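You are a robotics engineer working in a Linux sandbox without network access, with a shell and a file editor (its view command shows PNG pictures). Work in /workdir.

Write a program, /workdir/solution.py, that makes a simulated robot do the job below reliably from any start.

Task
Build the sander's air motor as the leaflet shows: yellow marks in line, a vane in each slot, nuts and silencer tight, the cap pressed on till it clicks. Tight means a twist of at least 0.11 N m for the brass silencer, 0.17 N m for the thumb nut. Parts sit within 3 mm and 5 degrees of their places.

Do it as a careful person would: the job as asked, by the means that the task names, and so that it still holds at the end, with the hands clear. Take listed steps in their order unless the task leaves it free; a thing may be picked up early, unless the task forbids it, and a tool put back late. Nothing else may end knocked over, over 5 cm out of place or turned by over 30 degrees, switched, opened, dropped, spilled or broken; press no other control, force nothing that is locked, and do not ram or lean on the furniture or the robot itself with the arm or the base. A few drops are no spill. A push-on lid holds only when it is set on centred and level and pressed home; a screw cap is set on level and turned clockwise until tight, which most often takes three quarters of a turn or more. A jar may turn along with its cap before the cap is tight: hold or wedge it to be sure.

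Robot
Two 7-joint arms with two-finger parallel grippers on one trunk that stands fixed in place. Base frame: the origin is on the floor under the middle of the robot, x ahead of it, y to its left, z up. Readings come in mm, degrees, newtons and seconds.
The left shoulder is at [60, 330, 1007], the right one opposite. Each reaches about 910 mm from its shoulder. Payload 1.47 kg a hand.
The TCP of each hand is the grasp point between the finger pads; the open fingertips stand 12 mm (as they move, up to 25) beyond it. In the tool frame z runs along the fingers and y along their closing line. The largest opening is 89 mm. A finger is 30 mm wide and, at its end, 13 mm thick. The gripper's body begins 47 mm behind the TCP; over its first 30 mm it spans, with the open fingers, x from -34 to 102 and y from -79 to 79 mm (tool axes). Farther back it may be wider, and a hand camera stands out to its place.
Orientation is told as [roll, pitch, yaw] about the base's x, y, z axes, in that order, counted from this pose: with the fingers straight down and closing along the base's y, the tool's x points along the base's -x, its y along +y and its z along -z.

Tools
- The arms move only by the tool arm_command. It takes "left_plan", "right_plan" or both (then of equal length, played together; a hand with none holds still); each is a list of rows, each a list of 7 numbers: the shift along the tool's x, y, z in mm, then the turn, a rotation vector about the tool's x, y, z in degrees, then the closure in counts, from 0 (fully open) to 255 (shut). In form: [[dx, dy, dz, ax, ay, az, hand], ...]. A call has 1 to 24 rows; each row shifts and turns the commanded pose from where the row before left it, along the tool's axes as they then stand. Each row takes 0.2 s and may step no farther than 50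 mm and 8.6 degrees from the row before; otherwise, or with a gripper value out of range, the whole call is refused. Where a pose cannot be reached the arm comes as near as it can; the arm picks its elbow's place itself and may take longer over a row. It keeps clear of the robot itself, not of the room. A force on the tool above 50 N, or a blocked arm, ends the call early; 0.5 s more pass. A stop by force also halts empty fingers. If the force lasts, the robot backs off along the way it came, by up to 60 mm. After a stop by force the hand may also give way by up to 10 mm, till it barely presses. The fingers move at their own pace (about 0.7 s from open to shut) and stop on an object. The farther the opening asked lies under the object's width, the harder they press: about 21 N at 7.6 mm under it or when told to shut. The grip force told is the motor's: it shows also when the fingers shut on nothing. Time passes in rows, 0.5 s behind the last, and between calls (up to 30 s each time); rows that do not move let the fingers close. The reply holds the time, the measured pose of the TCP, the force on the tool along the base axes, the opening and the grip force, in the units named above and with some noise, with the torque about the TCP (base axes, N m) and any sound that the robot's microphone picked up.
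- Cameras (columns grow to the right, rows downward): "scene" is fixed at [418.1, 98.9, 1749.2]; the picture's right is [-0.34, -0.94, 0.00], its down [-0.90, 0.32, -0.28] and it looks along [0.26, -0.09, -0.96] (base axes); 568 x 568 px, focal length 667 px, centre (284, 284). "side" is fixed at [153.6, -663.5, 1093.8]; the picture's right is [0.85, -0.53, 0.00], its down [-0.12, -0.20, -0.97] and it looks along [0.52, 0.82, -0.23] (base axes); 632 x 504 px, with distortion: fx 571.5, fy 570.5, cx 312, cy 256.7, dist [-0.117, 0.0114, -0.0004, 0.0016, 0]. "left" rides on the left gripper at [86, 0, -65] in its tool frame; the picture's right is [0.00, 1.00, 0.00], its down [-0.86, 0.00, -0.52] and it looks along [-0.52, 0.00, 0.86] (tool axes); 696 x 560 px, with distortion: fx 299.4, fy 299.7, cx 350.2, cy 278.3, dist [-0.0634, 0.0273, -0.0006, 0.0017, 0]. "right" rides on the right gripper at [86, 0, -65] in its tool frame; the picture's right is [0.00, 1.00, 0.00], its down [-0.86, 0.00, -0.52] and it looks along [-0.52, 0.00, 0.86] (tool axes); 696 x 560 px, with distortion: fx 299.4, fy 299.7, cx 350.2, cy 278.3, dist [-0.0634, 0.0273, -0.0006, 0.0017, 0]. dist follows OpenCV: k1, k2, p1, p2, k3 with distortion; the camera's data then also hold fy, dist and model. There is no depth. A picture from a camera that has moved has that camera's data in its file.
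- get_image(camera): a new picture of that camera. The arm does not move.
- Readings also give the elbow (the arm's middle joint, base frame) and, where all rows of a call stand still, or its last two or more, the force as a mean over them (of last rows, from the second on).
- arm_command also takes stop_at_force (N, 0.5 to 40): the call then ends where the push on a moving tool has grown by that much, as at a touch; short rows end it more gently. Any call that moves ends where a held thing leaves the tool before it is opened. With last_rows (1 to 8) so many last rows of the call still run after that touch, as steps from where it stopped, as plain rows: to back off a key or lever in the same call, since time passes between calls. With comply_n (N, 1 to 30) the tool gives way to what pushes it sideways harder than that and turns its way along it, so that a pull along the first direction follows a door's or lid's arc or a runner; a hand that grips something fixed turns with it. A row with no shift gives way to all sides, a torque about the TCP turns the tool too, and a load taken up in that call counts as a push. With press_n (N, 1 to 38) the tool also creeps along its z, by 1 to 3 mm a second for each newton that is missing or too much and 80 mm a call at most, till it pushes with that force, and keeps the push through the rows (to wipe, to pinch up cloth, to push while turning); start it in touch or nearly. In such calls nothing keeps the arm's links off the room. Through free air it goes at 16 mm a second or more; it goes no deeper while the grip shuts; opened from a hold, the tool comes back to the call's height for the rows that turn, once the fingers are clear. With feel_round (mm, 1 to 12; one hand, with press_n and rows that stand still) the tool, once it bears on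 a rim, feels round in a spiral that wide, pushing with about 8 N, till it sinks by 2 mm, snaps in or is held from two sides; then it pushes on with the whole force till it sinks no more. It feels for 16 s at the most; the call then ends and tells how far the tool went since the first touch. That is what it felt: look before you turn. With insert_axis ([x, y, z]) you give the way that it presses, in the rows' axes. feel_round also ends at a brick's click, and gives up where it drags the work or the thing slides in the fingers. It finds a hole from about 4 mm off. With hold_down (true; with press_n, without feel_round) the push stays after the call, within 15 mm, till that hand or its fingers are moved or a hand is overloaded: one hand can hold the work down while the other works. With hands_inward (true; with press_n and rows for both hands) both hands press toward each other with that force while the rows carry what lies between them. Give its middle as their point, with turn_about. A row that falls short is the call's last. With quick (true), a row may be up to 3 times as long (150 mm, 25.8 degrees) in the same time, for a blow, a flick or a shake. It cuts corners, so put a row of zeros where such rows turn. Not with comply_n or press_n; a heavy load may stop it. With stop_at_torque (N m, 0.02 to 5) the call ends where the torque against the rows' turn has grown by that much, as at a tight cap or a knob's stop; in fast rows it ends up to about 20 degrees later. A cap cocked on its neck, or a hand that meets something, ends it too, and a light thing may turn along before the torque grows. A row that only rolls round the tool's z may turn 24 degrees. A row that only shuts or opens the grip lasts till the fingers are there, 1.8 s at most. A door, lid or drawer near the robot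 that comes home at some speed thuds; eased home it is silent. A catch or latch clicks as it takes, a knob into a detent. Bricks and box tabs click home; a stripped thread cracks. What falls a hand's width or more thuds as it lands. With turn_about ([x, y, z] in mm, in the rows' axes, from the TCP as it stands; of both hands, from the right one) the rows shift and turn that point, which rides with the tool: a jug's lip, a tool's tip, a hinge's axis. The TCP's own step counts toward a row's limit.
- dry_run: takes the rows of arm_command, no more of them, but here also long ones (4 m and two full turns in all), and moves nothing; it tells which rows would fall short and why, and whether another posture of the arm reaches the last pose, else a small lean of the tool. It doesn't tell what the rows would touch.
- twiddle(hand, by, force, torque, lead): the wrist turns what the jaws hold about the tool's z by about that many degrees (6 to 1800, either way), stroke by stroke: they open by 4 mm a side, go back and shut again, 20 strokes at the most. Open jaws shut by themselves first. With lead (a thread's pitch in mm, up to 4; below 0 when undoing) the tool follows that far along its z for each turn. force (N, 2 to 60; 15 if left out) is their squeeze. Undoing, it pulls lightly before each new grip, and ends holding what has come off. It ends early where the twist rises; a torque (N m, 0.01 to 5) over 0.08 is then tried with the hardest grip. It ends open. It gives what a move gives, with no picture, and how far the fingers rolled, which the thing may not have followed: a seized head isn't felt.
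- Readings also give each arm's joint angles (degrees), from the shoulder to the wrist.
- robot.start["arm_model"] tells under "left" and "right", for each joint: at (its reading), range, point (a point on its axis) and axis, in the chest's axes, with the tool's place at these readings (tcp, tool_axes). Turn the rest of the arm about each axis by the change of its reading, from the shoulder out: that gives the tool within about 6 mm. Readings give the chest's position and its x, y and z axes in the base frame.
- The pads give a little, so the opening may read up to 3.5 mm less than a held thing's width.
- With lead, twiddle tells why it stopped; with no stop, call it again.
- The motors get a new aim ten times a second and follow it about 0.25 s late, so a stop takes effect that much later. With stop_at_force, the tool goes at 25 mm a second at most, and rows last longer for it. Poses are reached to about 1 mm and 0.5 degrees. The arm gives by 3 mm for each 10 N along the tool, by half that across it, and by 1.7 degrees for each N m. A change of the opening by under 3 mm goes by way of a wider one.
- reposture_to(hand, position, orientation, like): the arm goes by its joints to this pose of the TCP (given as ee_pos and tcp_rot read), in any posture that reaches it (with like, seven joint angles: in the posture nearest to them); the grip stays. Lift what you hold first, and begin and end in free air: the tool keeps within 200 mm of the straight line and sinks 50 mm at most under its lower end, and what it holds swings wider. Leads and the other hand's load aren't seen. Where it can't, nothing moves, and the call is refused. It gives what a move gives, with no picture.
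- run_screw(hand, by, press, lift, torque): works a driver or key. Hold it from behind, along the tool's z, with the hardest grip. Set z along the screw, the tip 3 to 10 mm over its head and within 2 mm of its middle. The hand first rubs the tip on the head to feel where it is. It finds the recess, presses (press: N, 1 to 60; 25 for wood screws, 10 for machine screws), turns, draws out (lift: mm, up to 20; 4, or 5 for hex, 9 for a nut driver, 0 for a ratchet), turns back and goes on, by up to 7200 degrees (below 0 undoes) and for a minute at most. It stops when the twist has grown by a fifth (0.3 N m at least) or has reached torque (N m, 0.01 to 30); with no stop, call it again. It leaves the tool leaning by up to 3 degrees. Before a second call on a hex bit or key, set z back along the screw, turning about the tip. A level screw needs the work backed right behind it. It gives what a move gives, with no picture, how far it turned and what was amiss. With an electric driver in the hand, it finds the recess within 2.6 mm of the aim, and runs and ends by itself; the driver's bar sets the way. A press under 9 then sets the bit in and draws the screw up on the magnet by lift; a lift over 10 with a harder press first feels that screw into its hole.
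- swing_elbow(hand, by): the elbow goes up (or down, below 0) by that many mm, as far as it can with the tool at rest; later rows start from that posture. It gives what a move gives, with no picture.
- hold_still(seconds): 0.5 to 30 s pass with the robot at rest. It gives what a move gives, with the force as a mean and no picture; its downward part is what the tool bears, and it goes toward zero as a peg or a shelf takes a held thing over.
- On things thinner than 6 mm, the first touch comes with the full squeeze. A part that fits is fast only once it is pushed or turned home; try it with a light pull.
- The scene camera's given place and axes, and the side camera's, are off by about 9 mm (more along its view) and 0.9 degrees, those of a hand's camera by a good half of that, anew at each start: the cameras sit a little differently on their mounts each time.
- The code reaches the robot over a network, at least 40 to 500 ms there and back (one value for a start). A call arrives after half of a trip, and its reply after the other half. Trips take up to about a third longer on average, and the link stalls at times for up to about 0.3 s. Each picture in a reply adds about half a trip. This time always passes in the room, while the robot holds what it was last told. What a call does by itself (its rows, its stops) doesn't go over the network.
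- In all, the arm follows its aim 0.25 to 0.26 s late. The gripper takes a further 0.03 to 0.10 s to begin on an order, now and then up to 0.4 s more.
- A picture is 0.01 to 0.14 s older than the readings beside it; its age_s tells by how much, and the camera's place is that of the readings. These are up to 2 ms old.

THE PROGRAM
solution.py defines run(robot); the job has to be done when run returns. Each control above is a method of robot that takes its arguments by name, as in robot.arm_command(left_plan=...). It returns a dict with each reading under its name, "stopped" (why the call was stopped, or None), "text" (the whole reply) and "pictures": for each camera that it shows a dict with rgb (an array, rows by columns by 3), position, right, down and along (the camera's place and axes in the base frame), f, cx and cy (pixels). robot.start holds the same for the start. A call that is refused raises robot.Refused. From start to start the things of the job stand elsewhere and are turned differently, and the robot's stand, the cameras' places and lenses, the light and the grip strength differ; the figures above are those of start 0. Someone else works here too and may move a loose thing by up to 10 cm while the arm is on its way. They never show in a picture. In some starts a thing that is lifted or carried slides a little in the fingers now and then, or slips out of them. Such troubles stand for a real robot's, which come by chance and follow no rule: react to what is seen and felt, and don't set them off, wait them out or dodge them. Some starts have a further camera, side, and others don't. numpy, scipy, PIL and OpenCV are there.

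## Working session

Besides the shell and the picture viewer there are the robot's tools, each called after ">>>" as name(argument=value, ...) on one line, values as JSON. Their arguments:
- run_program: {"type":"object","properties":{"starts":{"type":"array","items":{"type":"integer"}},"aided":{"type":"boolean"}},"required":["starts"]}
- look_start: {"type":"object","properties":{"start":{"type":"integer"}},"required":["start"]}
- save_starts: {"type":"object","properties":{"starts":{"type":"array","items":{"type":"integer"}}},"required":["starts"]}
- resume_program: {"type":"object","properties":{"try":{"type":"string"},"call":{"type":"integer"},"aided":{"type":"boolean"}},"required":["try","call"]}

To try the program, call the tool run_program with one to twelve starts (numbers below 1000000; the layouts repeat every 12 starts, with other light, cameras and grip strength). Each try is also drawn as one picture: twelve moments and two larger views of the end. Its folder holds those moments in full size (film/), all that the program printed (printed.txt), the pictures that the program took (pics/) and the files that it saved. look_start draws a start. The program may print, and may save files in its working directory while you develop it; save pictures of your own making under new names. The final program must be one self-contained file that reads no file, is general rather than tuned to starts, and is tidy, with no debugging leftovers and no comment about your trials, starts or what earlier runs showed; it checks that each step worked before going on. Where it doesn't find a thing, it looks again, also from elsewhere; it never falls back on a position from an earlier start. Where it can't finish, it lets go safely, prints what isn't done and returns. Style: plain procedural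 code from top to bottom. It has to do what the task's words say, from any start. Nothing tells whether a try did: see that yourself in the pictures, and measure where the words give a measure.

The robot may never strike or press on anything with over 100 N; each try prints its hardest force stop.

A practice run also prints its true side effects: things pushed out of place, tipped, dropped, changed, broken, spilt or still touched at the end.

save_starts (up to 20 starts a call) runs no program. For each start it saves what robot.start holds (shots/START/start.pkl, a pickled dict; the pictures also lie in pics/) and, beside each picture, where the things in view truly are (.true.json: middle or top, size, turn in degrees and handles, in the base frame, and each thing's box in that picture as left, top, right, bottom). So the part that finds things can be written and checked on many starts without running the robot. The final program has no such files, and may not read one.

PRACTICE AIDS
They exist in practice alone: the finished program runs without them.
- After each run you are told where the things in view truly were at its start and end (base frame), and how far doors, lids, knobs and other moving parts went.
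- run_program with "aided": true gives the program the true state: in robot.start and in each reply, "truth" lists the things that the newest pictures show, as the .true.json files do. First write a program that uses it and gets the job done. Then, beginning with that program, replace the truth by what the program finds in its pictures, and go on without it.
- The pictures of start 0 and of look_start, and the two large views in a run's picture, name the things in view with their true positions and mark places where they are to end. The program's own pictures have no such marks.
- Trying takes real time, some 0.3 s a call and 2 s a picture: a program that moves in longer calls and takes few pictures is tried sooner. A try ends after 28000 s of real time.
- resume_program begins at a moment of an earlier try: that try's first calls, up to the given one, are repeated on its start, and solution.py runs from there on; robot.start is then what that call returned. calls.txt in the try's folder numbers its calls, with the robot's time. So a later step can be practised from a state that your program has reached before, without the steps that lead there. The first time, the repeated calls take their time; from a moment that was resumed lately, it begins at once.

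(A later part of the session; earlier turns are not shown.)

```bash
cd /workdir; cat src/c_fit.py src/c_stray.py
```

```text
# ---------------------------------------------------------------- measuring things by their edges

# An edge sample is a row of twelve numbers: its place, its direction, the way out of the
# thing, and the colour weights that are higher inside than outside (zeros: any contrast).
DARK, BRIGHT, ANY = (-0.33, -0.33, -0.33), (0.33, 0.33, 0.33), (0, 0, 0)
RED, NOT_RED, BRASS = (1, -0.7, -0.3), (-1, 0.7, 0.3), (0.9, 0.1, -1)
BLUE, NOT_GREEN = (-0.4, -0.6, 1), (1.2, -1.4, 0.5)


def samples(places, along, out, colour):
    return np.hstack([np.broadcast_to(part, np.shape(places)) for part in (places, along, out, colour)])


def rim(points, normals, z, colour, eye=None, low=None):
    """A level edge. With an eye, the side facing it is left out or, with low, drawn at that height."""
    edges = samples(np.c_[points, np.full(len(points), z)], np.c_[normals[:, ::-1] * (-1, 1), 0 * points[:, 0]],
                    np.c_[normals, 0 * points[:, 0]], colour)
    if eye is None:
        return edges
    facing = ((eye[:2] - points) * normals).sum(1) > 0
    if low is None:
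        return edges[~facing]
    edges[facing, 2] = low
    return edges


def ring(radius, z, colour, centre=(0, 0), count=32, eye=None, low=None):
    return rim(circle(radius, centre, count), circle(1, count=count), z, colour, eye, low)


def oblong(half, z, colour, centre=(0, 0), corner=0.0, counts=(4, 4), eye=None, low=None):
    points, normals = [], []
    for axis in (0, 1):
        for sign in (1, -1):
            normal = sign * np.eye(2)[axis]
            for s in np.linspace(-1, 1, counts[axis]):
                points.append(normal * half + abs(normal[::-1]) * s * (half[1 - axis] - corner) + centre)
                normals.append(normal)
    return rim(np.array(points), np.array(normals), z, colour, eye, low)


def flanks(bottom, top, colour, eye, count=7):
    """The two outlines of a cone between two (radius, height) pairs."""
    slope = (top[0] - bottom[0]) / (top[1] - bottom[1])
    cosine = (bottom[0] + slope * (eye[2] - bottom[1])) / np.linalg.norm(eye[:2])
    edges = [np.zeros((0, 12))]
    for sign in (1, -1) if abs(cosine) < 0.55 else ():
        angle = np.arctan2(eye[1], eye[0]) + sign * np.arccos(cosine)
        out = np.array([np.cos(angle), np.sin(angle), 0])
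        a, b = (out * radius + (0, 0, z) for radius, z in (bottom, top))
        edges.append(samples(np.linspace(a, b, count), (b - a) / np.linalg.norm(b - a), out, colour))
    return np.vstack(edges)


def moved(frame, edges):
    turn = frame[:3, :3].T
    return np.hstack([carry(frame, edges[:, :3]), edges[:, 3:6] @ turn, edges[:, 6:9] @ turn, edges[:, 9:]])


def sight_at(edges, eye, z):
    """Where the lines of sight to edge samples cross the height z."""
    share = (z - edges[:, 2:3]) / (eye[2] - edges[:, 2:3])
    return edges[:, :2] + (eye[:2] - edges[:, :2]) * share


def prism(points, low, high, taper=1.0):
    return np.vstack([np.c_[points, np.full(len(points), low)], np.c_[points * taper, np.full(len(points), high)]])


# Each part as convex pieces.
SOLIDS = {
    "bearing": [prism(circle(16), 0, 10)],
    "rotor": [prism(circle(4.6), 0.5, 11), prism(circle(6), 11, 67), prism(circle(19.9), 22, 53.3)],
    "cylinder": [prism(flange()[0], 0, 32)],
    "vane": [prism(box(5.9, 1.7, count=2), 0, 31.2)],
    "plate": [prism(flange()[0], 0, 10), prism(circle(19.5), 10, 15)],
    "nut": [prism(circle(7.9), 0.3, 7), prism(circle(12.2), 7.5, 17.5)],
    "cap": [np.vstack([prism(circle(22.4), 0.5, 12), prism(circle(20.5), 0.5, 14)])],
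    "silencer": [prism(circle(5), 0, 7), prism(circle(11.4), 7.3, 17.7), prism(circle(9.8), 18, 41.5, 0.65)],
}
EDGE_COLOUR = {"bearing": NOT_GREEN, "rotor": NOT_GREEN, "cylinder": BLUE, "vane": RED, "plate": NOT_GREEN,
               "nut": BRASS, "cap": RED, "silencer": BRASS}

# The holes that tell a part's foot from its top: radius and height.
FOOT_HOLES = {"nut": (3.9, 0), "cap": (19.4, 0.2), "plate": (7.8, 0)}
TOP_HOLES = {"nut": (3.65, 18), "plate": (16.7, 14)}


def silhouette(kind, eye):
    """The edges of a part that show from an eye on any side of it, both in the part's frame."""
    axes = Rotation.align_vectors([np.vstack(SOLIDS[kind]).mean(0) - eye], [(0, 0, 1)])[0].as_matrix()

    def flat(points):
        local = (points - eye) @ axes
        return (200 * local[:, :2] / local[:, 2:]).astype(np.float32)

    hulls = [piece[cv2.convexHull(flat(piece), returnPoints=False)[:, 0]] for piece in SOLIDS[kind]]
    parts = []
    for hull in hulls:
        sides = np.roll(hull, -1, 0) - hull
        lengths = np.linalg.norm(sides, axis=1)
        ends = np.cumsum(lengths)
        marks = np.arange(0.7, ends[-1], max(1.6, ends[-1] / 60))
        side = np.searchsorted(ends, marks)
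        along = sides[side] / lengths[side, None]
        places = hull[side] + along * (marks - ends[side] + lengths[side])[:, None]
        out = np.cross(along, places - eye)
        out *= (np.sign((out * (places - hull.mean(0))).sum(1)) / np.linalg.norm(out, axis=1))[:, None]
        shown = [all(cv2.pointPolygonTest(flat(other), point.tolist(), True) < -0.5 for other in hulls if other is not hull)
                 for point in flat(places)]
        parts.append(samples(places, along, out, EDGE_COLOUR[kind])[shown])
    holes = FOOT_HOLES if axes[2, 2] > 0 else TOP_HOLES
    if kind in holes and abs(axes[2, 2]) > 0.35:
        parts.append(ring(*holes[kind], DARK, count=40, eye=eye))
    if kind == "cylinder":
        parts.append(ring(24.1, 32, DARK, (2.7, 0)))
    return np.vstack(parts)


def outline(kind, eye):
    """The edges of a thing that show from an eye, both in the thing's frame."""
    if kind.startswith("fallen "):
        parts = [silhouette(kind.split()[1], eye)]
    elif kind == "housing":
        base = [oblong((49.35, 107.2), -28.0, BRIGHT, (0, -26), 8, (20, 10), eye, -29.9)]
        base += [ring(2.0, -23.9, DARK, (x, y - 26), 8) for x in (-40.9, 40.9) for y in (-99, 99)]
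        base = np.vstack(base)
        base = base[(abs(sight_at(base, eye, 0) - (0, -26)) > (35.5, 87.5)).any(1)]
        parts = [base, oblong((33.8, 85.8), -0.7, DARK, (0, -26), 12, (24, 12), eye),
                 ring(6.2, -0.5, DARK, (0, PORT_Y), 12),
                 oblong((2.2, 4.2), 0, BRASS, (-32, 0), 1, (4, 2), eye)]
    elif kind == "bearing":
        parts = [ring(13.05, 9.9, RED, count=40), ring(9.05, 9.9, NOT_RED)]
    elif kind in ("rotor", "slots"):
        slot = oblong((6.3, 2.3), 53.3, DARK, (13.65, 0), 1.3, (2, 5))[2:]
        slots = np.vstack([moved(upright((0, 0, 0), 72 * k), slot) for k in range(5)])
        shaft = [np.linalg.norm(sight_at(slots, eye, z), axis=1) for z in (57, 62, 68)]
        parts = [slots[np.min(shaft, 0) > 7]]
        if kind == "rotor":
            parts += [ring(19.95, 53.2, ANY, eye=eye, low=22.3), flanks((19.95, 26), (19.95, 50), ANY, eye)]
        else:
            parts.append(ring(19.95, 53.2, BRIGHT, count=40)[np.arange(40) % 8 > 0])
    elif kind == "cylinder":
        parts = [rim(*flange(), 31.8, BLUE, eye, 1.0), ring(24.1, 31.9, DARK, (2.7, 0)),
                 oblong((2.9, 4.05), 32.1, BRASS, (-25.3, 0), 1, (3, 3), eye)]
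        parts += [ring(4.2, 31.9, DARK, (0, y), 12) for y in STUD_Y]
    elif kind == "plate":
        parts = [rim(*flange(), 10.0, ANY, eye, 0.8), ring(16.7, 14.0, DARK, count=24, eye=eye)]
        parts += [ring(3.2, 10.0, DARK, (0, y), 12) for y in STUD_Y]
    elif kind == "nut":
        parts = [ring(12.0, 17.5, BRASS, eye=eye, low=7.0), ring(3.65, 18.0, DARK, count=12),
                 flanks((12.2, 8), (12.2, 16), BRASS, eye, 5)]
    elif kind == "cap":
        parts = [ring(22.3, 12.8, RED, count=48, eye=eye, low=1.2), flanks((22.4, 2), (22.4, 11), RED, eye, 4)]
    elif kind == "silencer":
        foot = ring(11.1, 7.5, BRASS, count=24)
        parts = [ring(6.5, 40.6, BRASS, count=20, eye=eye), flanks((8.7, 27), (6.7, 39), BRASS, eye),
                 foot[((eye - foot[:, :3]) * foot[:, 6:9]).sum(1) > 0], flanks((11.3, 9), (11.3, 16), BRASS, eye, 4)]
    else:
        corners = np.array([(5.8, 1.6), (-5.8, 1.6), (-5.8, -1.6), (5.8, -1.6)])
        across = np.array([eye[1], -eye[0]]) / np.linalg.norm(eye[:2])
        parts = [oblong((5.8, 1.6), 31.2, RED, (0, 0), 0.7, (2, 6), eye)]
        for sign in (1, -1):
            corner = corners[(corners @ across * sign).argmax()]
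            parts.append(samples(np.linspace([*corner, 14], [*corner, 29], 8), (0, 0, 1), [*across * sign, 0], RED))
    return np.vstack(parts)


def fingertip(opening):
    """How far the fingertips stand beyond the TCP."""
    return np.interp(opening, (0, 8, 19, 33, 47, 61, 75, 89), (24.5, 24.7, 25.3, 24.8, 23.4, 21.0, 17.0, 12.4))


def in_sight(view, points):
    """Which points lie in a view's picture and are not hidden by that hand."""
    places = pixels(view, points)
    shown = ((places > 5) & (places < np.array(view["image"].shape[1::-1]) - 6)).all(1)
    if "tool" in view:
        to_tool = inverse(view["tool"])
        eye, local = carry(to_tool, view["eye"][:3, 3]), carry(to_tool, points)
        x, y, z = np.moveaxis(eye + (local - eye) * np.linspace(0.3, 1, 30)[:, None, None], -1, 0)
        fingers = (abs(x) < 16) & (abs(abs(y) - view["opening"] / 2 - 9) < 10) & (z < fingertip(view["opening"]) + 1)
        shown &= ~(fingers | (abs(x) < 36) & (z < -45)).any(0)
    return shown


def seen_edges(view, kind, frame):
    """A thing's visible edges in its own frame, with their places and outward normals in the picture."""
    edges = outline(kind, carry(inverse(frame), view["eye"][:3, 3]))
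    edges = edges[in_sight(view, carry(frame, edges[:, :3]))]
    at = moved(frame, edges)
    places = pixels(view, at[:, :3])
    normals = (pixels(view, at[:, :3] + 0.05 * at[:, 3:6]) - places)[:, ::-1] * (1, -1)
    normals *= np.sign((normals * (pixels(view, at[:, :3] + 0.05 * at[:, 6:9]) - places)).sum(1))[:, None]
    return edges, places, normals / (np.linalg.norm(normals, axis=1)[:, None] + 1e-12)


def contrast(inside, outside, weights):
    """The step in colour across edge samples, as a share of the brightness there."""
    step = inside - outside
    size = np.where(weights.any(-1), (step * weights).sum(-1), 0.45 * np.linalg.norm(step, axis=-1))
    return size / (np.maximum(inside, outside).mean(-1) + 40)


def search(view, kind, frame, guesses):
    """Of several poses near a frame, the one whose edges show best."""
    edges, _, normals = seen_edges(view, kind, frame)
    if len(edges) < 8:
        return frame
    soft = dict(view, image=cv2.GaussianBlur(view["image"], (0, 0), 1.0))
    guesses = np.array(guesses)
    places = pixels(view, edges[:, :3] @ guesses[:, :3, :3].transpose(0, 2, 1) + guesses[:, None, :3, 3])
    steps = contrast(colours(soft, places - 1.8 * normals), colours(soft, places + 1.8 * normals), edges[:, 9:])
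    return guesses[np.tanh(steps / 0.15).sum(1).argmax()]


def match_edges(view, kind, frame, reach):
    """For each visible edge sample, the best edge within reach pixels across it."""
    edges, places, normals = seen_edges(view, kind, frame)
    if not len(edges):
        return edges[:, :3], places, normals, np.zeros(0, bool)
    offsets = np.arange(-reach - 1, reach + 1.01, 0.25)
    line = places[:, None] + offsets[:, None] * normals[:, None]
    sideways = (normals[:, ::-1] * (1, -1))[:, None]
    profile = sum(colours(view, line + s * sideways, cv2.INTER_CUBIC) for s in (-1, 0, 1)) / 3
    level = profile.mean((1, 2))[:, None] + 40
    steps = profile[:, :-6] - profile[:, 6:]
    weights = edges[:, None, 9:]
    steps = np.where(weights.any(-1), (steps * weights).sum(-1), 0.45 * np.linalg.norm(steps, axis=-1)) / level
    offsets = offsets[3:-3]
    best = np.clip((steps * np.exp(-0.5 * (offsets / reach) ** 2)).argmax(1), 1, len(offsets) - 2)
    every = np.arange(len(best))
    for _ in range(4):
        best = np.clip(best + np.argmax([steps[every, best + k] for k in (-1, 0, 1)], 0) - 1, 1, len(offsets) - 2)
    before, peak, after = (steps[every, best + k] for k in (-1, 0, 1))
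    shift = offsets[best] + 0.25 * np.clip((before - after) / (2 * (before - 2 * peak + after) - 1e-9), -1, 1)
    return edges[:, :3], places + normals * shift[:, None], normals, (peak >= np.maximum(before, after)) & (peak > 0.02)


def misfit(view, frame, matches):
    points, places, normals, good = matches
    return ((pixels(view, carry(frame, points)) - places) * normals).sum(1)[good]


def robust_step(errors_at, values, spread, scale):
    """One outlier-proof Gauss-Newton step; the values are held toward zero by their spread."""
    errors = errors_at(values)
    slopes = np.transpose([(errors_at(values + 1e-3 * unit) - errors) * 1e3 for unit in np.eye(len(values))])
    pull = 1 / np.asarray(spread, float) ** 2
    step = np.zeros(len(values))
    for _ in range(8):
        weighted = slopes.T / (1 + ((errors + slopes @ step) / scale) ** 2)
        step = -np.linalg.solve(weighted @ slopes + np.diag(pull), weighted @ errors + pull * values)
    return values + step


def fit(views, kind, frame, spread, about=None, reaches=(5, 3, 2, 1.5)):
    """Refines a thing's pose on its edges. Spread tells how far it may shift along and turn about
    the axes of `about`. Gives the pose and, for each edge sample, whether it was found there."""
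    about = frame if about is None else about
    rest = inverse(about) @ frame
    values = np.zeros(6)

    def placed(v):
        return about @ pose(v[:3], v[3:]) @ rest

    def errors(v):
        return np.concatenate([misfit(view, placed(v), found) for view, found in zip(views, matches)])

    for reach in reaches:
        matches = [match_edges(view, kind, placed(values), reach) for view in views]
        found = np.concatenate([match[3] for match in matches])
        if found.sum() < 8:
            return frame, np.zeros(1, bool)
        values = robust_step(errors, values, spread, max(0.4, reach / 4))
    found[np.flatnonzero(found)] = abs(errors(values)) < (0.8 if len(views) == 1 else 1.2)
    return placed(values), found


def shifts(frame, reach, step, yaws=(0,)):
    """Poses round a frame in the level plane."""
    spun = [frame @ upright((0, 0, 0), yaw) for yaw in yaws]
    grid = np.arange(-reach, reach + step / 2, step)
    guesses = np.repeat(np.array(spun)[None], len(grid) ** 2, 0)
    guesses[..., :2, 3] += np.array([(x, y) for x in grid for y in grid])[:, None]
    return guesses.reshape(-1, 4, 4)



# ---------------------------------------------------------------- parts that have fallen

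# The materials that a part shows, and the things that show the same ones.
STEEL = ("bearing", "rotor", "plate", "housing", "vane block", "rotor block")
LOOKS = {
    "bearing": (("reddish", "steel"), STEEL + ("cap", "vane")), "rotor": (("steel",), STEEL), "plate": (("steel",), STEEL),
    "cylinder": (("blue",), ()), "vane": (("brown",), ("vane", "silencer", "cap", "bearing")), "cap": (("red",), ("bearing", "vane")),
    "nut": (("brass",), ("nut", "silencer", "vane")), "silencer": (("brass",), ("nut", "vane")),
}

# The ways a part may lie, as turns from upright.
RESTS = {
    "bearing": [(0, 0, 0), (0, 90, 0)], "rotor": [(0, 90, 0)], "cylinder": [(0, 0, 0)],
    "vane": [(0, 0, 0), (90, 0, 0), (0, 90, 0)], "plate": [(0, 0, 0), (180, 0, 0)],
    "nut": [(0, 0, 0), (0, 54, 0), (0, 90, 0), (0, 180, 0)], "cap": [(0, 0, 0), (0, 90, 0), (0, 180, 0)],
    "silencer": [(0, 0, 0), (0, 101, 0)],
}
MIDDLE = {"bearing": 5, "rotor": 36.5, "cylinder": 16, "vane": 15.6, "plate": 6, "nut": 11, "cap": 7, "silencer": 22}
FIXTURES = {
    "housing": [prism(box(34, 86, (0, -26), 2), -28, 0), prism(box(49.5, 107.5, (0, -26), 2), -38, -27)]
               + [prism(circle(3, (0, y), 8), 0, STUD_TOP) for y in STUD_Y],
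    "vane block": [prism(box(24, 100, count=2), 0, 20)], "rotor block": [prism(box(32, 60, count=2), 0, 32)],
}
MARKS = {"housing": [prism(box(3, 4.5, (-32, 0), 2), -28, 0)], "cylinder": [prism(box(4, 4.5, (-26, 0), 2), 0, 32)]}


def kind_of(name):
    return name.rstrip(" 12345")


def middle_of(kind, frame):
    return carry(frame, (0, 0, MIDDLE[kind]))


def lowest(kind, frame):
    return carry(frame, np.vstack(SOLIDS[kind]))[:, 2].min()


def floor_at(place):
    """The height of whatever is known to lie at a spot of the bench."""
    heights = [state["bench"]]
    for name, frame in state["things"].items():
        for piece in {**SOLIDS, **FIXTURES}[kind_of(name)]:
            points = carry(frame, piece).astype(np.float32)
            if cv2.pointPolygonTest(cv2.convexHull(points[:, :2].copy()), place[:2].tolist(), False) > 0:
                heights.append(points[:, 2].max())
    return float(max(heights))


def cover(view, grid, pieces, frame):
    """The cells of a grid on the bench that convex pieces hide in a view."""
    xs, ys = grid
    mask = np.zeros((len(xs), len(ys)), np.uint8)
    for piece in pieces:
        cells = (sight_at(carry(frame, piece), view["eye"][:3, 3], state["bench"]) - (xs[0], ys[0])) / (xs[1] - xs[0])
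        cv2.fillConvexPoly(mask, cv2.convexHull(np.rint(cells[:, ::-1].clip(-9999, 9999)).astype(np.int32)), 1)
    return mask


def grown(mask, cells):
    return cv2.dilate(mask, cv2.getStructuringElement(cv2.MORPH_ELLIPSE, (2 * int(cells) + 1,) * 2))


def patches(view, kind, centre, half, step, near):
    """The patches of a part's colour on the bench that no known thing accounts for, as
    (place, mask), and the grid of those masks. Large ones near a place come first."""
    grid = [np.arange(c - h, c + h, step) for c, h in zip(centre, half)]
    maps = materials(from_above(view, *grid, state["bench"]))
    shown, alike = LOOKS[kind]
    mask = (np.max([maps[material] for material in shown], 0) > 0.5).astype(np.uint8)
    known, explained = np.zeros_like(mask), np.zeros_like(mask)
    for name, frame in state["things"].items():
        area = cover(view, grid, {**SOLIDS, **FIXTURES}[kind_of(name)], frame)
        known |= area
        explained |= area if kind_of(name) in alike else cover(view, grid, MARKS.get(name, []), frame)
    mask = cv2.morphologyEx(mask & (1 - grown(explained, 2.4)), cv2.MORPH_CLOSE, np.ones((3, 3), np.uint8))
    usual = np.prod(np.sort(np.ptp(np.vstack(SOLIDS[kind]), axis=0))[:2])
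    found = []
    for contour in cv2.findContours(mask, cv2.RETR_EXTERNAL, cv2.CHAIN_APPROX_NONE)[0]:
        patch = cv2.fillPoly(np.zeros_like(mask), [contour], 1)
        if not 0.3 * usual < np.count_nonzero(patch) * step ** 2 < 3000 + 6 * usual:
            continue
        border = grown(patch, 12 / step) > grown(patch, 4 / step)
        if np.maximum(maps["mat"], known)[border].mean() > 0.45:
            rows, columns = np.nonzero(patch)
            found.append((np.array([grid[0][rows].mean(), grid[1][columns].mean(), state["bench"]]), patch))
    return sorted(found, key=lambda item: (60 + np.linalg.norm((item[0] - near)[:2])) / np.sqrt(item[1].sum())), grid


def make_out(views, kind, near):
    """The pose of a part that lies anyhow near a place, from views of it; None where they show none."""
    sightings, matrix, vector = [], np.zeros((3, 3)), np.zeros(3)
    for view in views:
        found, grid = patches(view, kind, near[:2], (110, 110), 0.7, near)
        if found:
            ray = found[0][0] - view["eye"][:3, 3]
            across = np.eye(3) - np.outer(ray, ray) / (ray @ ray)
            matrix, vector = matrix + across, vector + across @ found[0][0]
            sightings.append((view, grid, found[0][1]))
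    if len(sightings) < 2:
        return None

    def overlap(frame):
        pairs = [(cover(view, grid, SOLIDS[kind], frame), patch) for view, grid, patch in sightings]
        return np.mean([(a & b).sum() / (a | b).sum() for a, b in pairs])

    centre, fits = np.linalg.solve(matrix, vector), []
    for rest in RESTS[kind]:
        lying = pose(turn=rest) @ pose((0, 0, -MIDDLE[kind]))
        z = floor_at(centre) - lowest(kind, lying)
        resting = (*np.linalg.solve(matrix[:2, :2], vector[:2] - matrix[:2, 2] * z), z)
        for place, spread, trust in ((resting, (5, 5, 0.1, 0.1, 0.1, 8), 1), (centre, (5, 5, 5, 5, 5, 8), 0.75)):
            best = max(range(0, 360, 10), key=lambda yaw: overlap(upright(place, yaw) @ lying))
            for yaw in (best, best + 180):
                frame, found = fit(views, "fallen " + kind, upright(place, yaw) @ lying, spread, pose(place), (8, 5, 3, 2, 1.5))
                fits.append((trust * (found.sum() - 0.4 * len(found)) * overlap(frame), found.mean(), frame))
                print(f"    {kind} {rest} {trust} score {fits[-1][0]:.0f} iou {overlap(frame):.2f} share {found.mean():.2f} of {len(found)} tilt {tilt_of(frame):.0f} low {lowest(kind, frame):.1f}")  # dbg
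    _, share, frame = max(fits, key=lambda item: item[0])
    return frame if share > SEEN else None
```

```bash
cd /workdir; cat src/d_move.py src/e_grasp.py
```

```text
# ---------------------------------------------------------------- the arms

ARM_LENGTH = 640.0  # from shoulder to wrist, a little short of stretched


def command(name, **arguments):
    try:
        reply = getattr(state["robot"], name)(**arguments)
    except state["robot"].Refused as refusal:
        raise Mishap(f"the robot refused: {refusal}") from refusal
    if "time" in reply:
        state["reading"] = reply
        state["heard"] += str(reply.get("heard", ""))
    return reply


def tool(hand):
    """The measured pose of a hand."""
    result = pose(state["reading"][hand + "_ee_pos"])
    result[:3, :3] = Rotation.from_euler("xyz", state["reading"][hand + "_tcp_rot"], degrees=True).as_matrix()
    return result @ FINGERS_DOWN


def opening(hand):
    return state["reading"][hand + "_grip_width"]


def force(hand):
    return np.array(state["reading"][hand + "_contact_force"], float)


def joint(hand, number):
    return state["reading"][hand + "_joint angles"][number - 1]


def wrist_offset(hand, frame):
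    """From the last joint to the shoulder, along each of the tool's axes."""
    way = state["shoulder"][hand] - frame[..., :3, 3] + 247 * frame[..., :3, 2]
    return np.einsum("...i,...ij->j...", way, frame[..., :3, :3])


def stretch(hand, frame):
    """The distance from shoulder to wrist that a pose needs."""
    x, y, z = wrist_offset(hand, frame)
    return np.hypot(np.hypot(x, y) - 76, z)


def roll(hand, frame):
    """About how far the last joint stands from its lower end at a pose, from 0 to 360."""
    x, y, _ = wrist_offset(hand, frame)
    return SIDE[hand] * np.degrees(np.arctan2(y, x)) % 360


def droop(hand, frame):
    """The sine of the angle by which the hand hangs down from the forearm, with the elbow up."""
    fingers, length = frame[..., :3, 2], stretch(hand, frame)
    way = frame[..., :3, 3] - 247 * fingers - state["shoulder"][hand]
    far = np.linalg.norm(way[..., :2], axis=-1)
    dip = np.arccos(np.clip((351 ** 2 + length ** 2 - 298 ** 2) / (2 * 351 * length), -1, 1)) + np.radians(12.7)
    slope = np.arctan2(way[..., 2], far) - dip
    return np.sin(slope) * (fingers[..., :2] * way[..., :2]).sum(-1) / far - np.cos(slope) * fingers[..., 2]


def bearing_of(hand, frame):
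    x, y = frame[:2, 3] - state["shoulder"][hand][:2]
    return np.degrees(np.arctan2(y, x))


def within_reach(hand, frame):
    """The pose, drawn toward the shoulder as far as the arm needs."""
    frame = frame.copy()
    way = state["shoulder"][hand][:2] - frame[:2, 3]
    for _ in range(100):
        if stretch(hand, frame) <= ARM_LENGTH + 4:
            break
        frame[:2, 3] += 2 * way / np.linalg.norm(way)
    return frame


def hand_pose(place, yaw, lean=(0, 0, 0)):
    return pose(place, lean) @ upright((0, 0, 0), yaw) @ FINGERS_DOWN


def yaw_and_lean(frame):
    level = frame @ FINGERS_DOWN
    yaw = yaw_of(level)
    return yaw, turn_of(level @ upright((0, 0, 0), -yaw))


def line(hand, start, goal, step, turns=0):
    """Poses from start to goal, no farther apart than a row may be."""
    (yaw, lean), (end_yaw, end_lean) = yaw_and_lean(start), yaw_and_lean(goal)
    swing = wrap(end_yaw - yaw) + 360 * turns
    angle = np.hypot(swing, np.linalg.norm(end_lean - lean))
    count = int(np.ceil(max(np.linalg.norm(goal[:3, 3] - start[:3, 3]) / step, angle / 7.8, 1e-6)))
    return [within_reach(hand, hand_pose(start[:3, 3] + s * (goal[:3, 3] - start[:3, 3]), yaw + s * swing,
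                                         lean + s * (end_lean - lean))) for s in np.arange(1, count + 1) / count]


def resume_aim(hand):
    """Takes up the commanded pose anew, from the measured one and the arm's give."""
    frame = tool(hand)
    push = force(hand) @ frame[:3, :3]
    state["aim"][hand] = frame @ pose(-push * (0.15, 0.15, 0.3) * (np.linalg.norm(push) > 2.5))


def follow(hand, poses, **options):
    """Plays poses as rows, split where they lie too far apart. Tells why that was stopped, or None."""
    path = [state["aim"][hand]]
    for frame in poses:
        start = path[-1]
        step = inverse(start) @ frame
        count = int(max(np.linalg.norm(step[:3, 3]) / 48, np.linalg.norm(turn_of(step)) / 8.4)) + 1
        path += [start @ pose(s * step[:3, 3], s * turn_of(step)) for s in np.arange(1, count + 1) / count]
    for first in range(1, len(path), 24):
        rows = []
        for frame in path[first:first + 24]:
            step = inverse(state["aim"][hand]) @ frame
            rows.append([*map(float, step[:3, 3]), *map(float, turn_of(step)), state["closure"][hand]])
            state["aim"][hand] = frame
        stopped = command("arm_command", **{hand + "_plan": rows}, **options)["stopped"]
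        if stopped or "press_n" in options:
            resume_aim(hand)
            return stopped
    if np.linalg.norm(force(hand)) < 2.5:
        miss = inverse(state["aim"][hand]) @ tool(hand)
        share = 1.0 if np.linalg.norm(miss[:3, 3]) > 4 or np.linalg.norm(turn_of(miss)) > 2 else 0.2
        state["aim"][hand] = state["aim"][hand] @ pose(share * miss[:3, 3], share * turn_of(miss))
    return None


def move(hand, goal, step=20.0, **options):
    """A straight move that turns the hand the short way."""
    return follow(hand, line(hand, state["aim"][hand], goal, step), **options)


def arrived(hand, goal):
    miss = inverse(goal) @ tool(hand)
    return np.linalg.norm(miss[:3, 3]) < 5 and np.linalg.norm(turn_of(miss)) < 2.5


def descend(hand, goal, step, limit):
    """A move straight down that ends at a touch. Tells whether it did."""
    stopped = move(hand, goal, step, stop_at_force=limit)
    if stopped and gap(tool(hand), goal) < 2:
        state["aim"][hand] = raised(goal, state["aim"][hand][2, 3] - goal[2, 3])
    return bool(stopped)


def lift(hand, height):
    move(hand, raised(state["aim"][hand], height), 10)


def ask_opening(hand, width):
    """Sets the opening that the fingers go to during the next rows."""
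    state["closure"][hand] = int(np.clip(round((88.9 - width) / 0.35), 0, 255))


def set_fingers(hand, width):
    """Opens or shuts the fingers to a width, and waits for them."""
    ask_opening(hand, width)
    follow(hand, [state["aim"][hand]])


def hand_points(width):
    """Points on the fingers, the gripper's body and its camera, in the tool's frame."""
    tip, half = fingertip(width), width / 2
    levels = [(tip - back, 15, half, half + 13 + back / 6) for back in (0, 4, 8, 12, 16, 24, 32)]
    levels += [(tip - 50, 17, half, half + 30), (-47, 34, 0, half + 36), (-77, 34, 0, 79)]
    points = [(x, sign * y, z) for z, wide, inner, outer in levels for x in np.linspace(-wide, wide, 5)
              for y in np.linspace(inner, outer, 3) for sign in (1, -1)]
    points += [(x, y, z) for x in (50, 70, 86, 104) for y in (-22, 0, 22) for z in (-47, -80)]
    points += [(x, y, z) for radius, z in ((50, -115), (50, -155), (55, -200), (75, -247)) for x, y in circle(radius, count=12)]
    return np.array(points)


def holding(hand):
    """Tells whether the fingers still stand as wide as the part that they took."""
    return abs(opening(hand) - state["held"][hand]["width"] + 0.5) < 2.8


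def check_hold(hand):
    if hand in state["held"] and not holding(hand):
        raise Mishap(f"the {kind_of(state['held'][hand]['name'])} slipped in the fingers")


def route(hand, goal):
    """Poses that lead up, across above everything on the bench, and down to a goal."""
    start, points = state["aim"][hand], hand_points(20)
    if hand in state["held"]:
        held = state["held"][hand]
        points = np.vstack([points, carry(held["pose"], np.vstack(SOLIDS[kind_of(held["name"])]))])

    def above(frame):
        return within_reach(hand, raised(frame, max(0, state["bench"] + 122 - carry(frame, points)[:, 2].min())))

    def wound(frame, about):
        return about + wrap(SIDE[hand] * (yaw_and_lean(frame)[0] - bearing_of(hand, frame)) - about)

    winding = wound(goal, roll(hand, goal)) - wound(start, 180 + joint(hand, 7))
    swing = SIDE[hand] * winding + wrap(bearing_of(hand, goal) - bearing_of(hand, start))
    turns = round((swing - wrap(yaw_and_lean(goal)[0] - yaw_and_lean(start)[0])) / 360)
    if not turns and gap(start, goal) < 12 and np.linalg.norm(turn_of(inverse(start) @ goal)) < 12:
        return line(hand, start, goal, 15)
    across = [above(frame) for frame in line(hand, above(start), above(goal), 40, turns)]
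    return line(hand, start, above(start), 22) + across + line(hand, above(goal), goal, 22)


def unwind(hand):
    """Brings an arm that has wound itself up back into its usual posture, high over the bench."""
    home = hand_pose((470, SIDE[hand] * 330, state["bench"] + 290), 180)
    follow(hand, route(hand, home))
    command("reposture_to", hand=hand, position=home[:3, 3].tolist(), orientation=[0, 0, 180], like=[0, -14, 0, 122, 0, 70, 0])
    resume_aim(hand)


def travel(hand, goal, width=None):
    """Goes to a pose by way of free air, with the elbow up. A pose that the arm fails to get to
    is not planned again."""
    if width is not None:
        ask_opening(hand, width)
    goal = within_reach(hand, goal)
    for attempt in range(3):
        if abs(joint(hand, 3)) > 50:
            print("  swing elbow", state["reading"][hand + "_joint angles"], end=" ")  # dbg
            command("swing_elbow", hand=hand, by=250)
            print("  ->", state["reading"][hand + "_joint angles"], (inverse(state["aim"][hand]) @ tool(hand))[:3, 3])  # dbg
            resume_aim(hand)
        if abs(joint(hand, 3)) > 80 or attempt == 2:
            print("  unwind")  # dbg
            unwind(hand)
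        stopped = follow(hand, route(hand, goal))
        check_hold(hand)
        if arrived(hand, goal):
            return
        print("  fell short", attempt, stopped, (inverse(goal) @ tool(hand))[:3, 3], turn_of(inverse(goal) @ tool(hand)), state["reading"][hand + "_joint angles"])  # dbg
        resume_aim(hand)
        if stopped and "left the tool" not in stopped:
            break
    state["barred"][hand].append(goal)
    raise Mishap(f"the {hand} arm did not get to its goal")


def park(hand):
    """Takes a hand out of the other one's way and out of the overhead camera's."""
    goal = hand_pose((400, SIDE[hand] * 470, 1000), SIDE[hand] * 120)
    if gap(state["aim"][hand], goal) > 20:
        travel(hand, goal)


# ---------------------------------------------------------------- the cameras

def make_view(camera, picture):
    view = dict(picture, eye=camera_pose(picture), image=picture["rgb"] * state["gains"][camera])
    if camera in HANDS:
        view["tool"] = view["eye"] @ inverse(state["told mount"][camera])
        view["hand"], view["opening"] = camera, opening(camera)
    view["eye"] = view["eye"] @ state["mount error"][camera]
    return view


def look(camera):
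    return make_view(camera, command("get_image", camera=camera)["pictures"][camera])


def begin(robot):
    start = robot.start
    state.update(robot=robot, reading=start, bench=BENCH_Z, gains={}, housing={}, things={}, held={}, heard="",
                 taken=set(), missed=set(), strayed={}, barred={hand: [] for hand in HANDS}, closure=dict.fromkeys(HANDS, 0))
    state["mount error"] = {camera: np.eye(4) for camera in start["pictures"]}
    state["aim"] = {hand: tool(hand) for hand in HANDS}
    state["told mount"] = {hand: inverse(tool(hand)) @ camera_pose(start["pictures"][hand]) for hand in HANDS}
    state["shoulder"] = {hand: np.add(start["chest position"], start["arm_model"][hand]["point"][0]) for hand in HANDS}
    for camera, picture in start["pictures"].items():
        view = dict(picture, eye=camera_pose(picture), image=picture["rgb"].astype(np.float32))
        state["gains"][camera] = white_balance(view)


def calibrate(hand, guess):
    """Looks at the fixed housing from all sides, to find it and to find how this hand's camera sits."""
    park(OTHER[hand])
    middle = carry(guess, (0, -26, 0))
    ahead = bearing_of(hand, pose(middle))
    views, matches = [], []
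    for turned, tilt in ((300, 8), (230, 22), (160, 8), (90, 20), (25, 12)):
        lean = tilt * np.array([np.sin(np.radians(ahead)), -np.cos(np.radians(ahead)), 0])
        goal = hand_pose(middle + (0, 0, 105), ahead + SIDE[hand] * turned, lean)
        goal[:3, 3] -= 25 * goal[:3, 0] + 30 * goal[:3, 2] * (1, 1, 0)
        travel(hand, goal, 89)
        view = look(hand)
        rough = search(view, "housing", guess, shifts(guess, 36, 2.0, (-2, 0, 2)))
        guesses = np.vstack([shifts(raised(rough, z), 12, 1.5) for z in range(-18, 19, 3)])
        rough = search(view, "housing", rough, guesses)
        found, seen = fit([view], "housing", rough, (5, 5, 5, 1, 1, 3), reaches=(7, 5, 3, 2))
        print("cal", hand, found[:3, 3].round(1), round(seen.mean(), 2))  # dbg
        if seen.mean() > 0.5:
            views.append(view)
            matches.append(match_edges(view, "housing", found, 2))
    if len(views) < 3:
        raise Mishap("the housing could not be measured")

    def mounted(view, v):
        return dict(view, eye=view["eye"] @ pose(v[:3], v[3:6]))

    def housing(v):
        return guess @ pose(v[6:9], v[9:])

    def errors(v):
        return np.concatenate([misfit(mounted(view, v), housing(v), m) for view, m in zip(views, matches)])

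    values = np.zeros(12)
    for scale in (30, 5, 1, 0.5):
        values = robust_step(errors, values, (10, 10, 10, 1, 1, 1, 30, 30, 10, 0.02, 0.02, 5), scale)
    state["things"]["housing"] = state["housing"][hand] = housing(values)
    felt = press((0, -72, 0), hands=[hand])
    guess = raised(housing(values), felt)
    values[6:] = 0
    for scale in (2, 0.5, 0.4, 0.4):
        if scale < 0.5:
            matches = [match_edges(mounted(view, values), "housing", housing(values), 2) for view in views]
        values = robust_step(errors, values, (10, 10, 10, 1, 1, 1, 5, 5, 0.01, 0.01, 0.01, 5), scale)
    print("calibrated", hand, values.round(2), housing(values)[:3, 3].round(2), np.median(abs(errors(values))).round(3))  # dbg
    if np.median(abs(errors(values))) > 0.6 or abs(felt) > 4:
        raise Mishap(f"the {hand} hand's camera could not be calibrated")
    state["mount error"][hand] = state["mount error"][hand] @ pose(values[:3], values[3:6])
    state["housing"][hand] = upright(housing(values)[:3, 3], yaw_of(housing(values)))


# ---------------------------------------------------------------- choosing a grasp

# For each upright part: its width between the pads, the height on it that the pads reach down to,
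# and the lowest that a fingertip's corner may come.
GRIPS = {
    "bearing": (32.0, 4.0, 2.0), "rotor": (40.0, 33.0, 27.0), "cylinder": (58.7, 12.0, 6.0),
    "vane": (3.6, 22.0, 18.0), "plate": (58.7, 2.5, 1.8), "nut": (24.4, 7.5, 3.0),
    "cap": (44.8, 4.0, 2.5), "silencer": (22.5, 10.5, 9.5),
}

# For each part that lies anyhow: the widths that it can be pinched at, each with its heights on
# the part and with the directions across it.
< truncated lines 342-380 >
... 3])]
        local = carry(inverse(frame), points)
        for centre, half, rounding, top in pieces:
            beside = np.linalg.norm(np.maximum(abs(local[..., :2] - centre) - half, 0), axis=-1) - rounding
            least = np.minimum(least, np.maximum(beside, local[..., 2] - top))
    return least


def clearance(frames, width, without=None):
    """For each of some hand poses, its least distance from the bench, the things on it and
    the leaflet, which leans back from just behind the farthest parts."""
    frames, body = np.array(frames), hand_points(width)
    points = body @ frames[:, :3, :3].transpose(0, 2, 1) + frames[:, None, :3, 3]
    height = points[..., 2] - state["bench"]
    bench = np.where(body[:, 2] < -20, height - 4, np.where(height > 0.2, 30, 0))
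    leaflet = np.maximum(815, frames[:, :1, 3] + 25 * frames[:, :1, 2] + 40) + 0.65 * height - points[..., 0]
    return np.min([bench, leaflet, distance_to_things(points + (0, 0, 0.5), without)], (0, 2))


def grip_pose(kind, yaw, tilt):
    """The hand's pose in an upright part's frame. The hand leans about the closing line only, so
    that the pads lie flat on the part; the part then sits nearer to the fingertips' lower corner.
    A vane is held by the pads' edge instead, which keeps the fingers off the rotor's shaft."""
    width, reach_down, corner = GRIPS[kind]
    aside = -9.0 if kind == "vane" else np.clip(0.45 * tilt, -8, 8)
    drop = 15 * abs(np.sin(np.radians(tilt))) - aside * np.sin(np.radians(tilt))
    tip = upright((0, 0, max(reach_down, corner + drop)), yaw) @ FINGERS_DOWN @ pose(turn=(0, tilt, 0))
    return tip @ pose((aside, 0, -fingertip(width)))


def usual_grips(kind):
    """The ways to hold an upright part: its width, how much wider the fingers open, the grips and their costs."""
    yaws = {"vane": (0, 180), "cylinder": (90, 270, 78, 102, 258, 282)}
    yaws["plate"] = yaws["cylinder"]
    tilts = (6,) if kind == "vane" else range(-50, 55, 5)
    grips = np.array([grip_pose(kind, yaw, tilt) for yaw in yaws.get(kind, range(0, 360, 15)) for tilt in tilts])
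    return [(GRIPS[kind][0], 14, grips, np.zeros(len(grips)))]


def odd_grips(kind, part):
    """The ways to hold a part as it lies, told like the usual ones. The fingertips' lower corner
    goes as far below the pinched point as what the part lies on allows."""
    groups = []
    for width, heights, directions in PINCHES[kind]:
        grips, costs = [], []
        for closing in np.array(directions) @ part[:3, :3].T:
            if abs(closing[2]) > (0.5 if kind == "vane" else 0.12):
                continue
            down = (closing * closing[2] - (0, 0, 1)) / np.linalg.norm(closing[:2])
            level = np.eye(4)
            level[:3, :3] = np.transpose([np.cross(closing, down), closing, down])
            for height in heights:
                level[:3, 3] = carry(part, (0, 0, height))
                below = min(9.0, level[2, 3] - lowest(kind, part) - 0.6)
                for tilt in range(-65, 70, 5):
                    sine, cosine = np.sin(np.radians(tilt)), np.cos(np.radians(tilt))
                    for aside in (0, 7, 11, 14, -7, -11, -14):
                        depth = (below - 15 * abs(sine) - aside * sine) / cosine
                        if min(depth, 15 - abs(aside)) > 0.35 * below and depth < 14:
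                            hand = level @ pose(turn=(0, tilt, 0)) @ pose((-aside, 0, depth - fingertip(width)))
                            grips.append(inverse(part) @ hand)
                            costs.append(10 + 0.4 * abs(aside) - 0.5 * depth)
        if grips:
            groups.append((width, 8, np.array(grips), np.array(costs)))
    return groups


def strain(hand, frames):
    """How awkward poses are for an arm; infinite where they cannot be held or left upward."""
    length = np.maximum(stretch(hand, frames), stretch(hand, raised(frames, 20)))
    margin, hang, lean = 180 - abs(roll(hand, frames) - 180), droop(hand, frames), 180 - tilt_of(frames)
    cost = (0.5 * np.maximum(0, length - 622) + 0.3 * np.maximum(0, 30 - margin) + 40 * np.maximum(0, 0.1 - hang)
            + 0.3 * lean + 0.02 * np.maximum(0, lean - 40) ** 2)
    barred = (length > ARM_LENGTH) | (margin < 10) | (hang < -0.15) | (lean > 66)
    for frame in state["barred"][hand]:
        barred = barred | (gap(frames, frame) < 60) & ((frames[..., :3, :3] * frame[:3, :3]).sum((-1, -2)) > 2.92)
    return np.where(barred, np.inf, cost)


def roll_between(hand, a, b):
    return abs(roll(hand, a) - roll(hand, b))


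def best_grasp(hand, name, targets, target_costs):
    """The easiest way to take a part and to put it at one of the targets, or None. A vane goes into
    the rotor, which is the target that costs nothing, in its usual grip only."""
    kind, part = kind_of(name), state["things"][name]
    groups = usual_grips(kind) if stands(part) else []
    if np.any(target_costs) or not stands(part) and kind != "vane":
        groups += odd_grips(kind, part)
    best, limit = None, np.inf
    for width, gape, grips, costs in groups:
        costs = costs + strain(hand, part @ grips) + 0.02 * roll_between(hand, part @ grips, state["aim"][hand])
        grips, costs = grips[costs < limit], costs[costs < limit]
        if not len(grips):
            continue
        room = np.minimum(*(clearance(part @ grips, width + more, name) for more in (0, gape)))
        grips, costs = grips[room > 1], (costs + 2 * np.maximum(0, 8 - room))[room > 1]
        ends = targets @ grips[:, None]
        totals = costs[:, None] + target_costs + strain(hand, ends) + 0.02 * roll_between(hand, ends, part @ grips[:, None])
        order = np.argsort(totals, None)
        for first in range(0, min(len(order), 6000), 100):
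            rows, columns = np.unravel_index(order[first:first + 100], totals.shape)
            if not totals[rows[0], columns[0]] < limit:
                break
            room = np.minimum(*(clearance(ends[rows, columns], width + more, name) for more in (0, 8)))
            sums = np.where(room > 0.8, totals[rows, columns] + np.maximum(0, 6 - room), np.inf)
            if sums.min() < limit:
                limit, at = sums.min(), sums.argmin()
                best = {"cost": limit, "hand": hand, "name": name, "width": width, "gape": gape, "grip": grips[rows[at]],
                        "target": targets[columns[at]], "targets": (targets, target_costs)}
    return best


def easiest(plans):
    return min(filter(None, plans), key=lambda plan: plan["cost"], default=None)


def resting_places(hand, name, next_hands):
    """Poses at free spots of the bench in which a part can be set down for a better grip, and their
    costs. Upright is best; a part that lies should lie across the way to the shoulder."""
    kind = kind_of(name)
    spots = np.array([(x, y, state["bench"]) for x in range(500, 760, 15) for y in range(-400, 401, 15)])
    room = distance_to_things(spots[:, None], name)[:, 0] - np.ptp(np.vstack(SOLIDS[kind]), axis=0).max() / 2
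    far = {h: np.linalg.norm((spots - state["shoulder"][h])[:, :2], axis=1) for h in HANDS}
    farthest = np.maximum(far[hand], np.min([far[h] for h in next_hands], 0))
    ranks = (0.02 * np.linalg.norm(spots - state["things"][name][:3, 3], axis=1) + 0.1 * np.maximum(0, farthest - 560)
             + 0.3 * np.maximum(0, 60 - room) + np.where((room > 15) & (farthest < 680), 0, np.inf))
    turns = RESTS[kind] + {"vane": [(180, 0, 0)], "plate": [(60, 0, 0), (-60, 0, 0)]}.get(kind, [])
    places, costs = [], []
    for _ in range(4):
        spot_at, rank = spots[ranks.argmin()], ranks.min()
        ranks[np.linalg.norm(spots - spot_at, axis=1) < 60] = np.inf
        ahead = bearing_of(hand, pose(spot_at))
        for turn in turns:
            lying = pose(turn=turn) @ pose((0, 0, -MIDDLE[kind]))
            lying = raised(lying, -lowest(kind, lying))
            tilt = tilt_of(lying) % 180 if kind == "vane" else tilt_of(lying)
            for yaw in range(0, 360, 15):
                places.append(upright(spot_at, ahead + yaw) @ lying)
                along = abs((upright((0, 0, 0), yaw) @ lying)[0, 2]) * (kind != "plate")
                costs.append(1 + rank + 2 * tilt + 100 * along)
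    return np.array(places), np.array(costs)


# ---------------------------------------------------------------- knowing where things are

LOOSE = {"bearing": 2, "rotor block": 1, "cylinder": 1, "vane block": 1, "plate": 1, "nut": 2, "cap": 1}
STANDS_IN = {"rotor": "rotor block", "silencer": "rotor block", "vane": "vane block"}
GOOD_SCORE = {"bearing": 0.5, "cap": 0.6, "nut": 0.5, "cylinder": 0.45, "plate": 0.68, "housing": 0.65,
              "vane block": 0.72, "rotor block": 0.72}
LOOKOUTS = [(560, 230), (560, -200), (720, 200), (720, -170), (600, 20), (760, 20), (620, -380), (620, 400)]


def wanted(kind):
    """The names of the things of a kind that have not been taken yet."""
    count = {"vane": 5, **LOOSE}.get(kind, 1)
    names = [f"{kind} {k + 1}" for k in range(count)] if count > 1 else [kind]
    return [name for name in names if name not in state["taken"]]


def loose(kind):
    """Those of them whose place is known."""
    return [name for name in wanted(kind) if name in state["things"]]


def note(name, frame):
    """Records where a thing is, and with a block where the parts in it are."""
    state["things"][name] = frame
    if name == "rotor block":
        contents = {"rotor": pose((0, 26, 10)), "silencer": pose((0, -34, 25))}
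    elif name == "vane block":
        contents = {f"vane {k + 1}": pose((0, (2 - k) * VANE_PITCH, 8)) for k in range(5)}
    else:
        contents = {}
    for part, place in contents.items():
        if part not in state["taken"] and part not in state["strayed"]:
            state["things"][part] = frame @ place


def mislay(name, near):
    """Counts a part as lying anyhow, somewhere near a pose."""
    state["things"].pop(name, None)
    state["taken"].discard(name)
    state["strayed"][name] = near[:3, 3]


def miss(name):
    """Forgets where the parts of a kind are, as one was not as expected, and ends the attempt.
    The second time, that one counts as lying anyhow."""
    if name in state["missed"] or name in state["strayed"]:
        mislay(name, state["things"][name])
    else:
        for other in set(loose(kind_of(name))) - set(state["strayed"]):
            del state["things"][other]
    state["missed"].add(name)
    raise Mishap(f"the {kind_of(name)} could not be gripped")


def survey(view, kinds):
    """Finds the loose things of some kinds in a view, where they stand as they should."""
    for kind in kinds:
        names = wanted(kind)
        if not names or any(name in state["strayed"] for name in names):
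            continue
        found = [frame for score, frame in spot(view, kind, count=len(names)) if score > GOOD_SCORE[kind]]
        if found and kind in GRIPS:
            for name in loose(kind):
                del state["things"][name]
        for name, frame in zip(names, found):
            if kind == "vane block" and name in state["things"]:
                turned = abs(wrap(yaw_of(frame) - yaw_of(state["things"][name]))) > 90
                frame = frame @ upright((0, 0, 0), 180 * turned)
            note(name, frame)
            show("  survey " + name, frame)  # dbg


def look_round(place, sides=(50, 170, 290)):
    """Views of a spot from several sides, by the nearer hand."""
    hand = min(HANDS, key=lambda h: np.linalg.norm(place[:2] - state["shoulder"][h][:2]))
    park(OTHER[hand])
    ahead = np.radians(bearing_of(hand, pose(place)))
    views = []
    for turned in sorted(sides, reverse=bool(roll(hand, state["aim"][hand]) > 180)):
        goals = np.array([within_reach(hand, hand_pose((*place[:2], state["bench"]), np.degrees(ahead) + SIDE[hand] * turned,
                                                       (lean * np.sin(ahead), -lean * np.cos(ahead), 0)) @ pose((0, 0, -height)))
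                          for lean in (0, 12, 24) for height in (85, 110, 135, 160)])
        aside = np.linalg.norm(np.cross(np.r_[place[:2], state["bench"]] - goals[:, :3, 3], goals[:, :3, 2]), axis=1)
        costs = aside + 0.3 * goals[:, 2, 3] - 0.5 * tilt_of(goals) + 20 * np.maximum(0, 18 - clearance(goals, 89))
        travel(hand, goals[costs.argmin()], 89)
        views.append(look(hand))
    return views


def examine(name, near):
    """Looks from all sides for a part that lies anyhow near a place. Tells whether it was made out."""
    kind = kind_of(name)
    frame = make_out(look_round(near), kind, near)
    if frame is not None and np.linalg.norm((middle_of(kind, frame) - near)[:2]) > 35:
        near = middle_of(kind, frame)
        frame = make_out(look_round(near), kind, near)
    if frame is not None:
        show(f"  examined {name} tilt {tilt_of(frame):.0f} middle {middle_of(kind, frame)}", frame)  # dbg
        state["things"][name], state["strayed"][name] = frame, middle_of(kind, frame)
    return frame is not None


def overviews():
    """Views of the bench: from overhead first, then from the hands, part by part."""
    for hand in HANDS:
        park(hand)
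    yield look("scene")
    for x, y in LOOKOUTS:
        hand = "left" if y > 0 else "right"
        park(OTHER[hand])
        travel(hand, hand_pose((x, y, state["bench"] + 230), bearing_of(hand, pose((x, y, 0))) + SIDE[hand] * 20), 89)
        yield look(hand)


def find(kind):
    """Makes sure that a part of a kind has been found, and every one of them that has strayed."""
    def sought():
        unknown = [name for name in wanted(kind) if name not in state["things"]]
        return [name for name in unknown if name in state["strayed"]] or ([] if loose(kind) else unknown)

    if not sought():
        return
    tried = []
    for view in overviews():
        survey(view, [STANDS_IN.get(kind, kind)] if "tool" in view else LOOSE)
        for name in sought():
            last = state["strayed"].get(name, state["things"]["housing"][:3, 3])
            places = [place for place, _ in patches(view, kind, (700, 0), (320, 560), 1.5, last)[0]]
            for place in places[:3] + [last]:
                if all(np.linalg.norm((place - other)[:2]) > 30 for other in tried):
                    tried.append(place)
                    if examine(name, place):
                        break
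        if not sought():
            return
    raise Trouble(f"the {kind} is nowhere to be seen")


def measure(view, kind, guess, reach=9.0):
    """An upright part's exact pose near a guess, and the share of its edges seen there."""
    yaws = {"rotor": np.arange(-36, 36, 4), "slots": np.arange(-36, 36, 3), "cylinder": np.arange(-8, 9, 2),
            "plate": np.arange(-8, 9, 2), "vane": (-4, 0, 4)}.get(kind, (0,))
    rough = search(view, kind, guess, shifts(guess, reach, 1.0, yaws))
    frame, found = fit([view], kind, rough, (3, 3, 0.03, 0.01, 0.01, 4 if len(yaws) > 1 else 0.01))
    return frame, found.mean()
```

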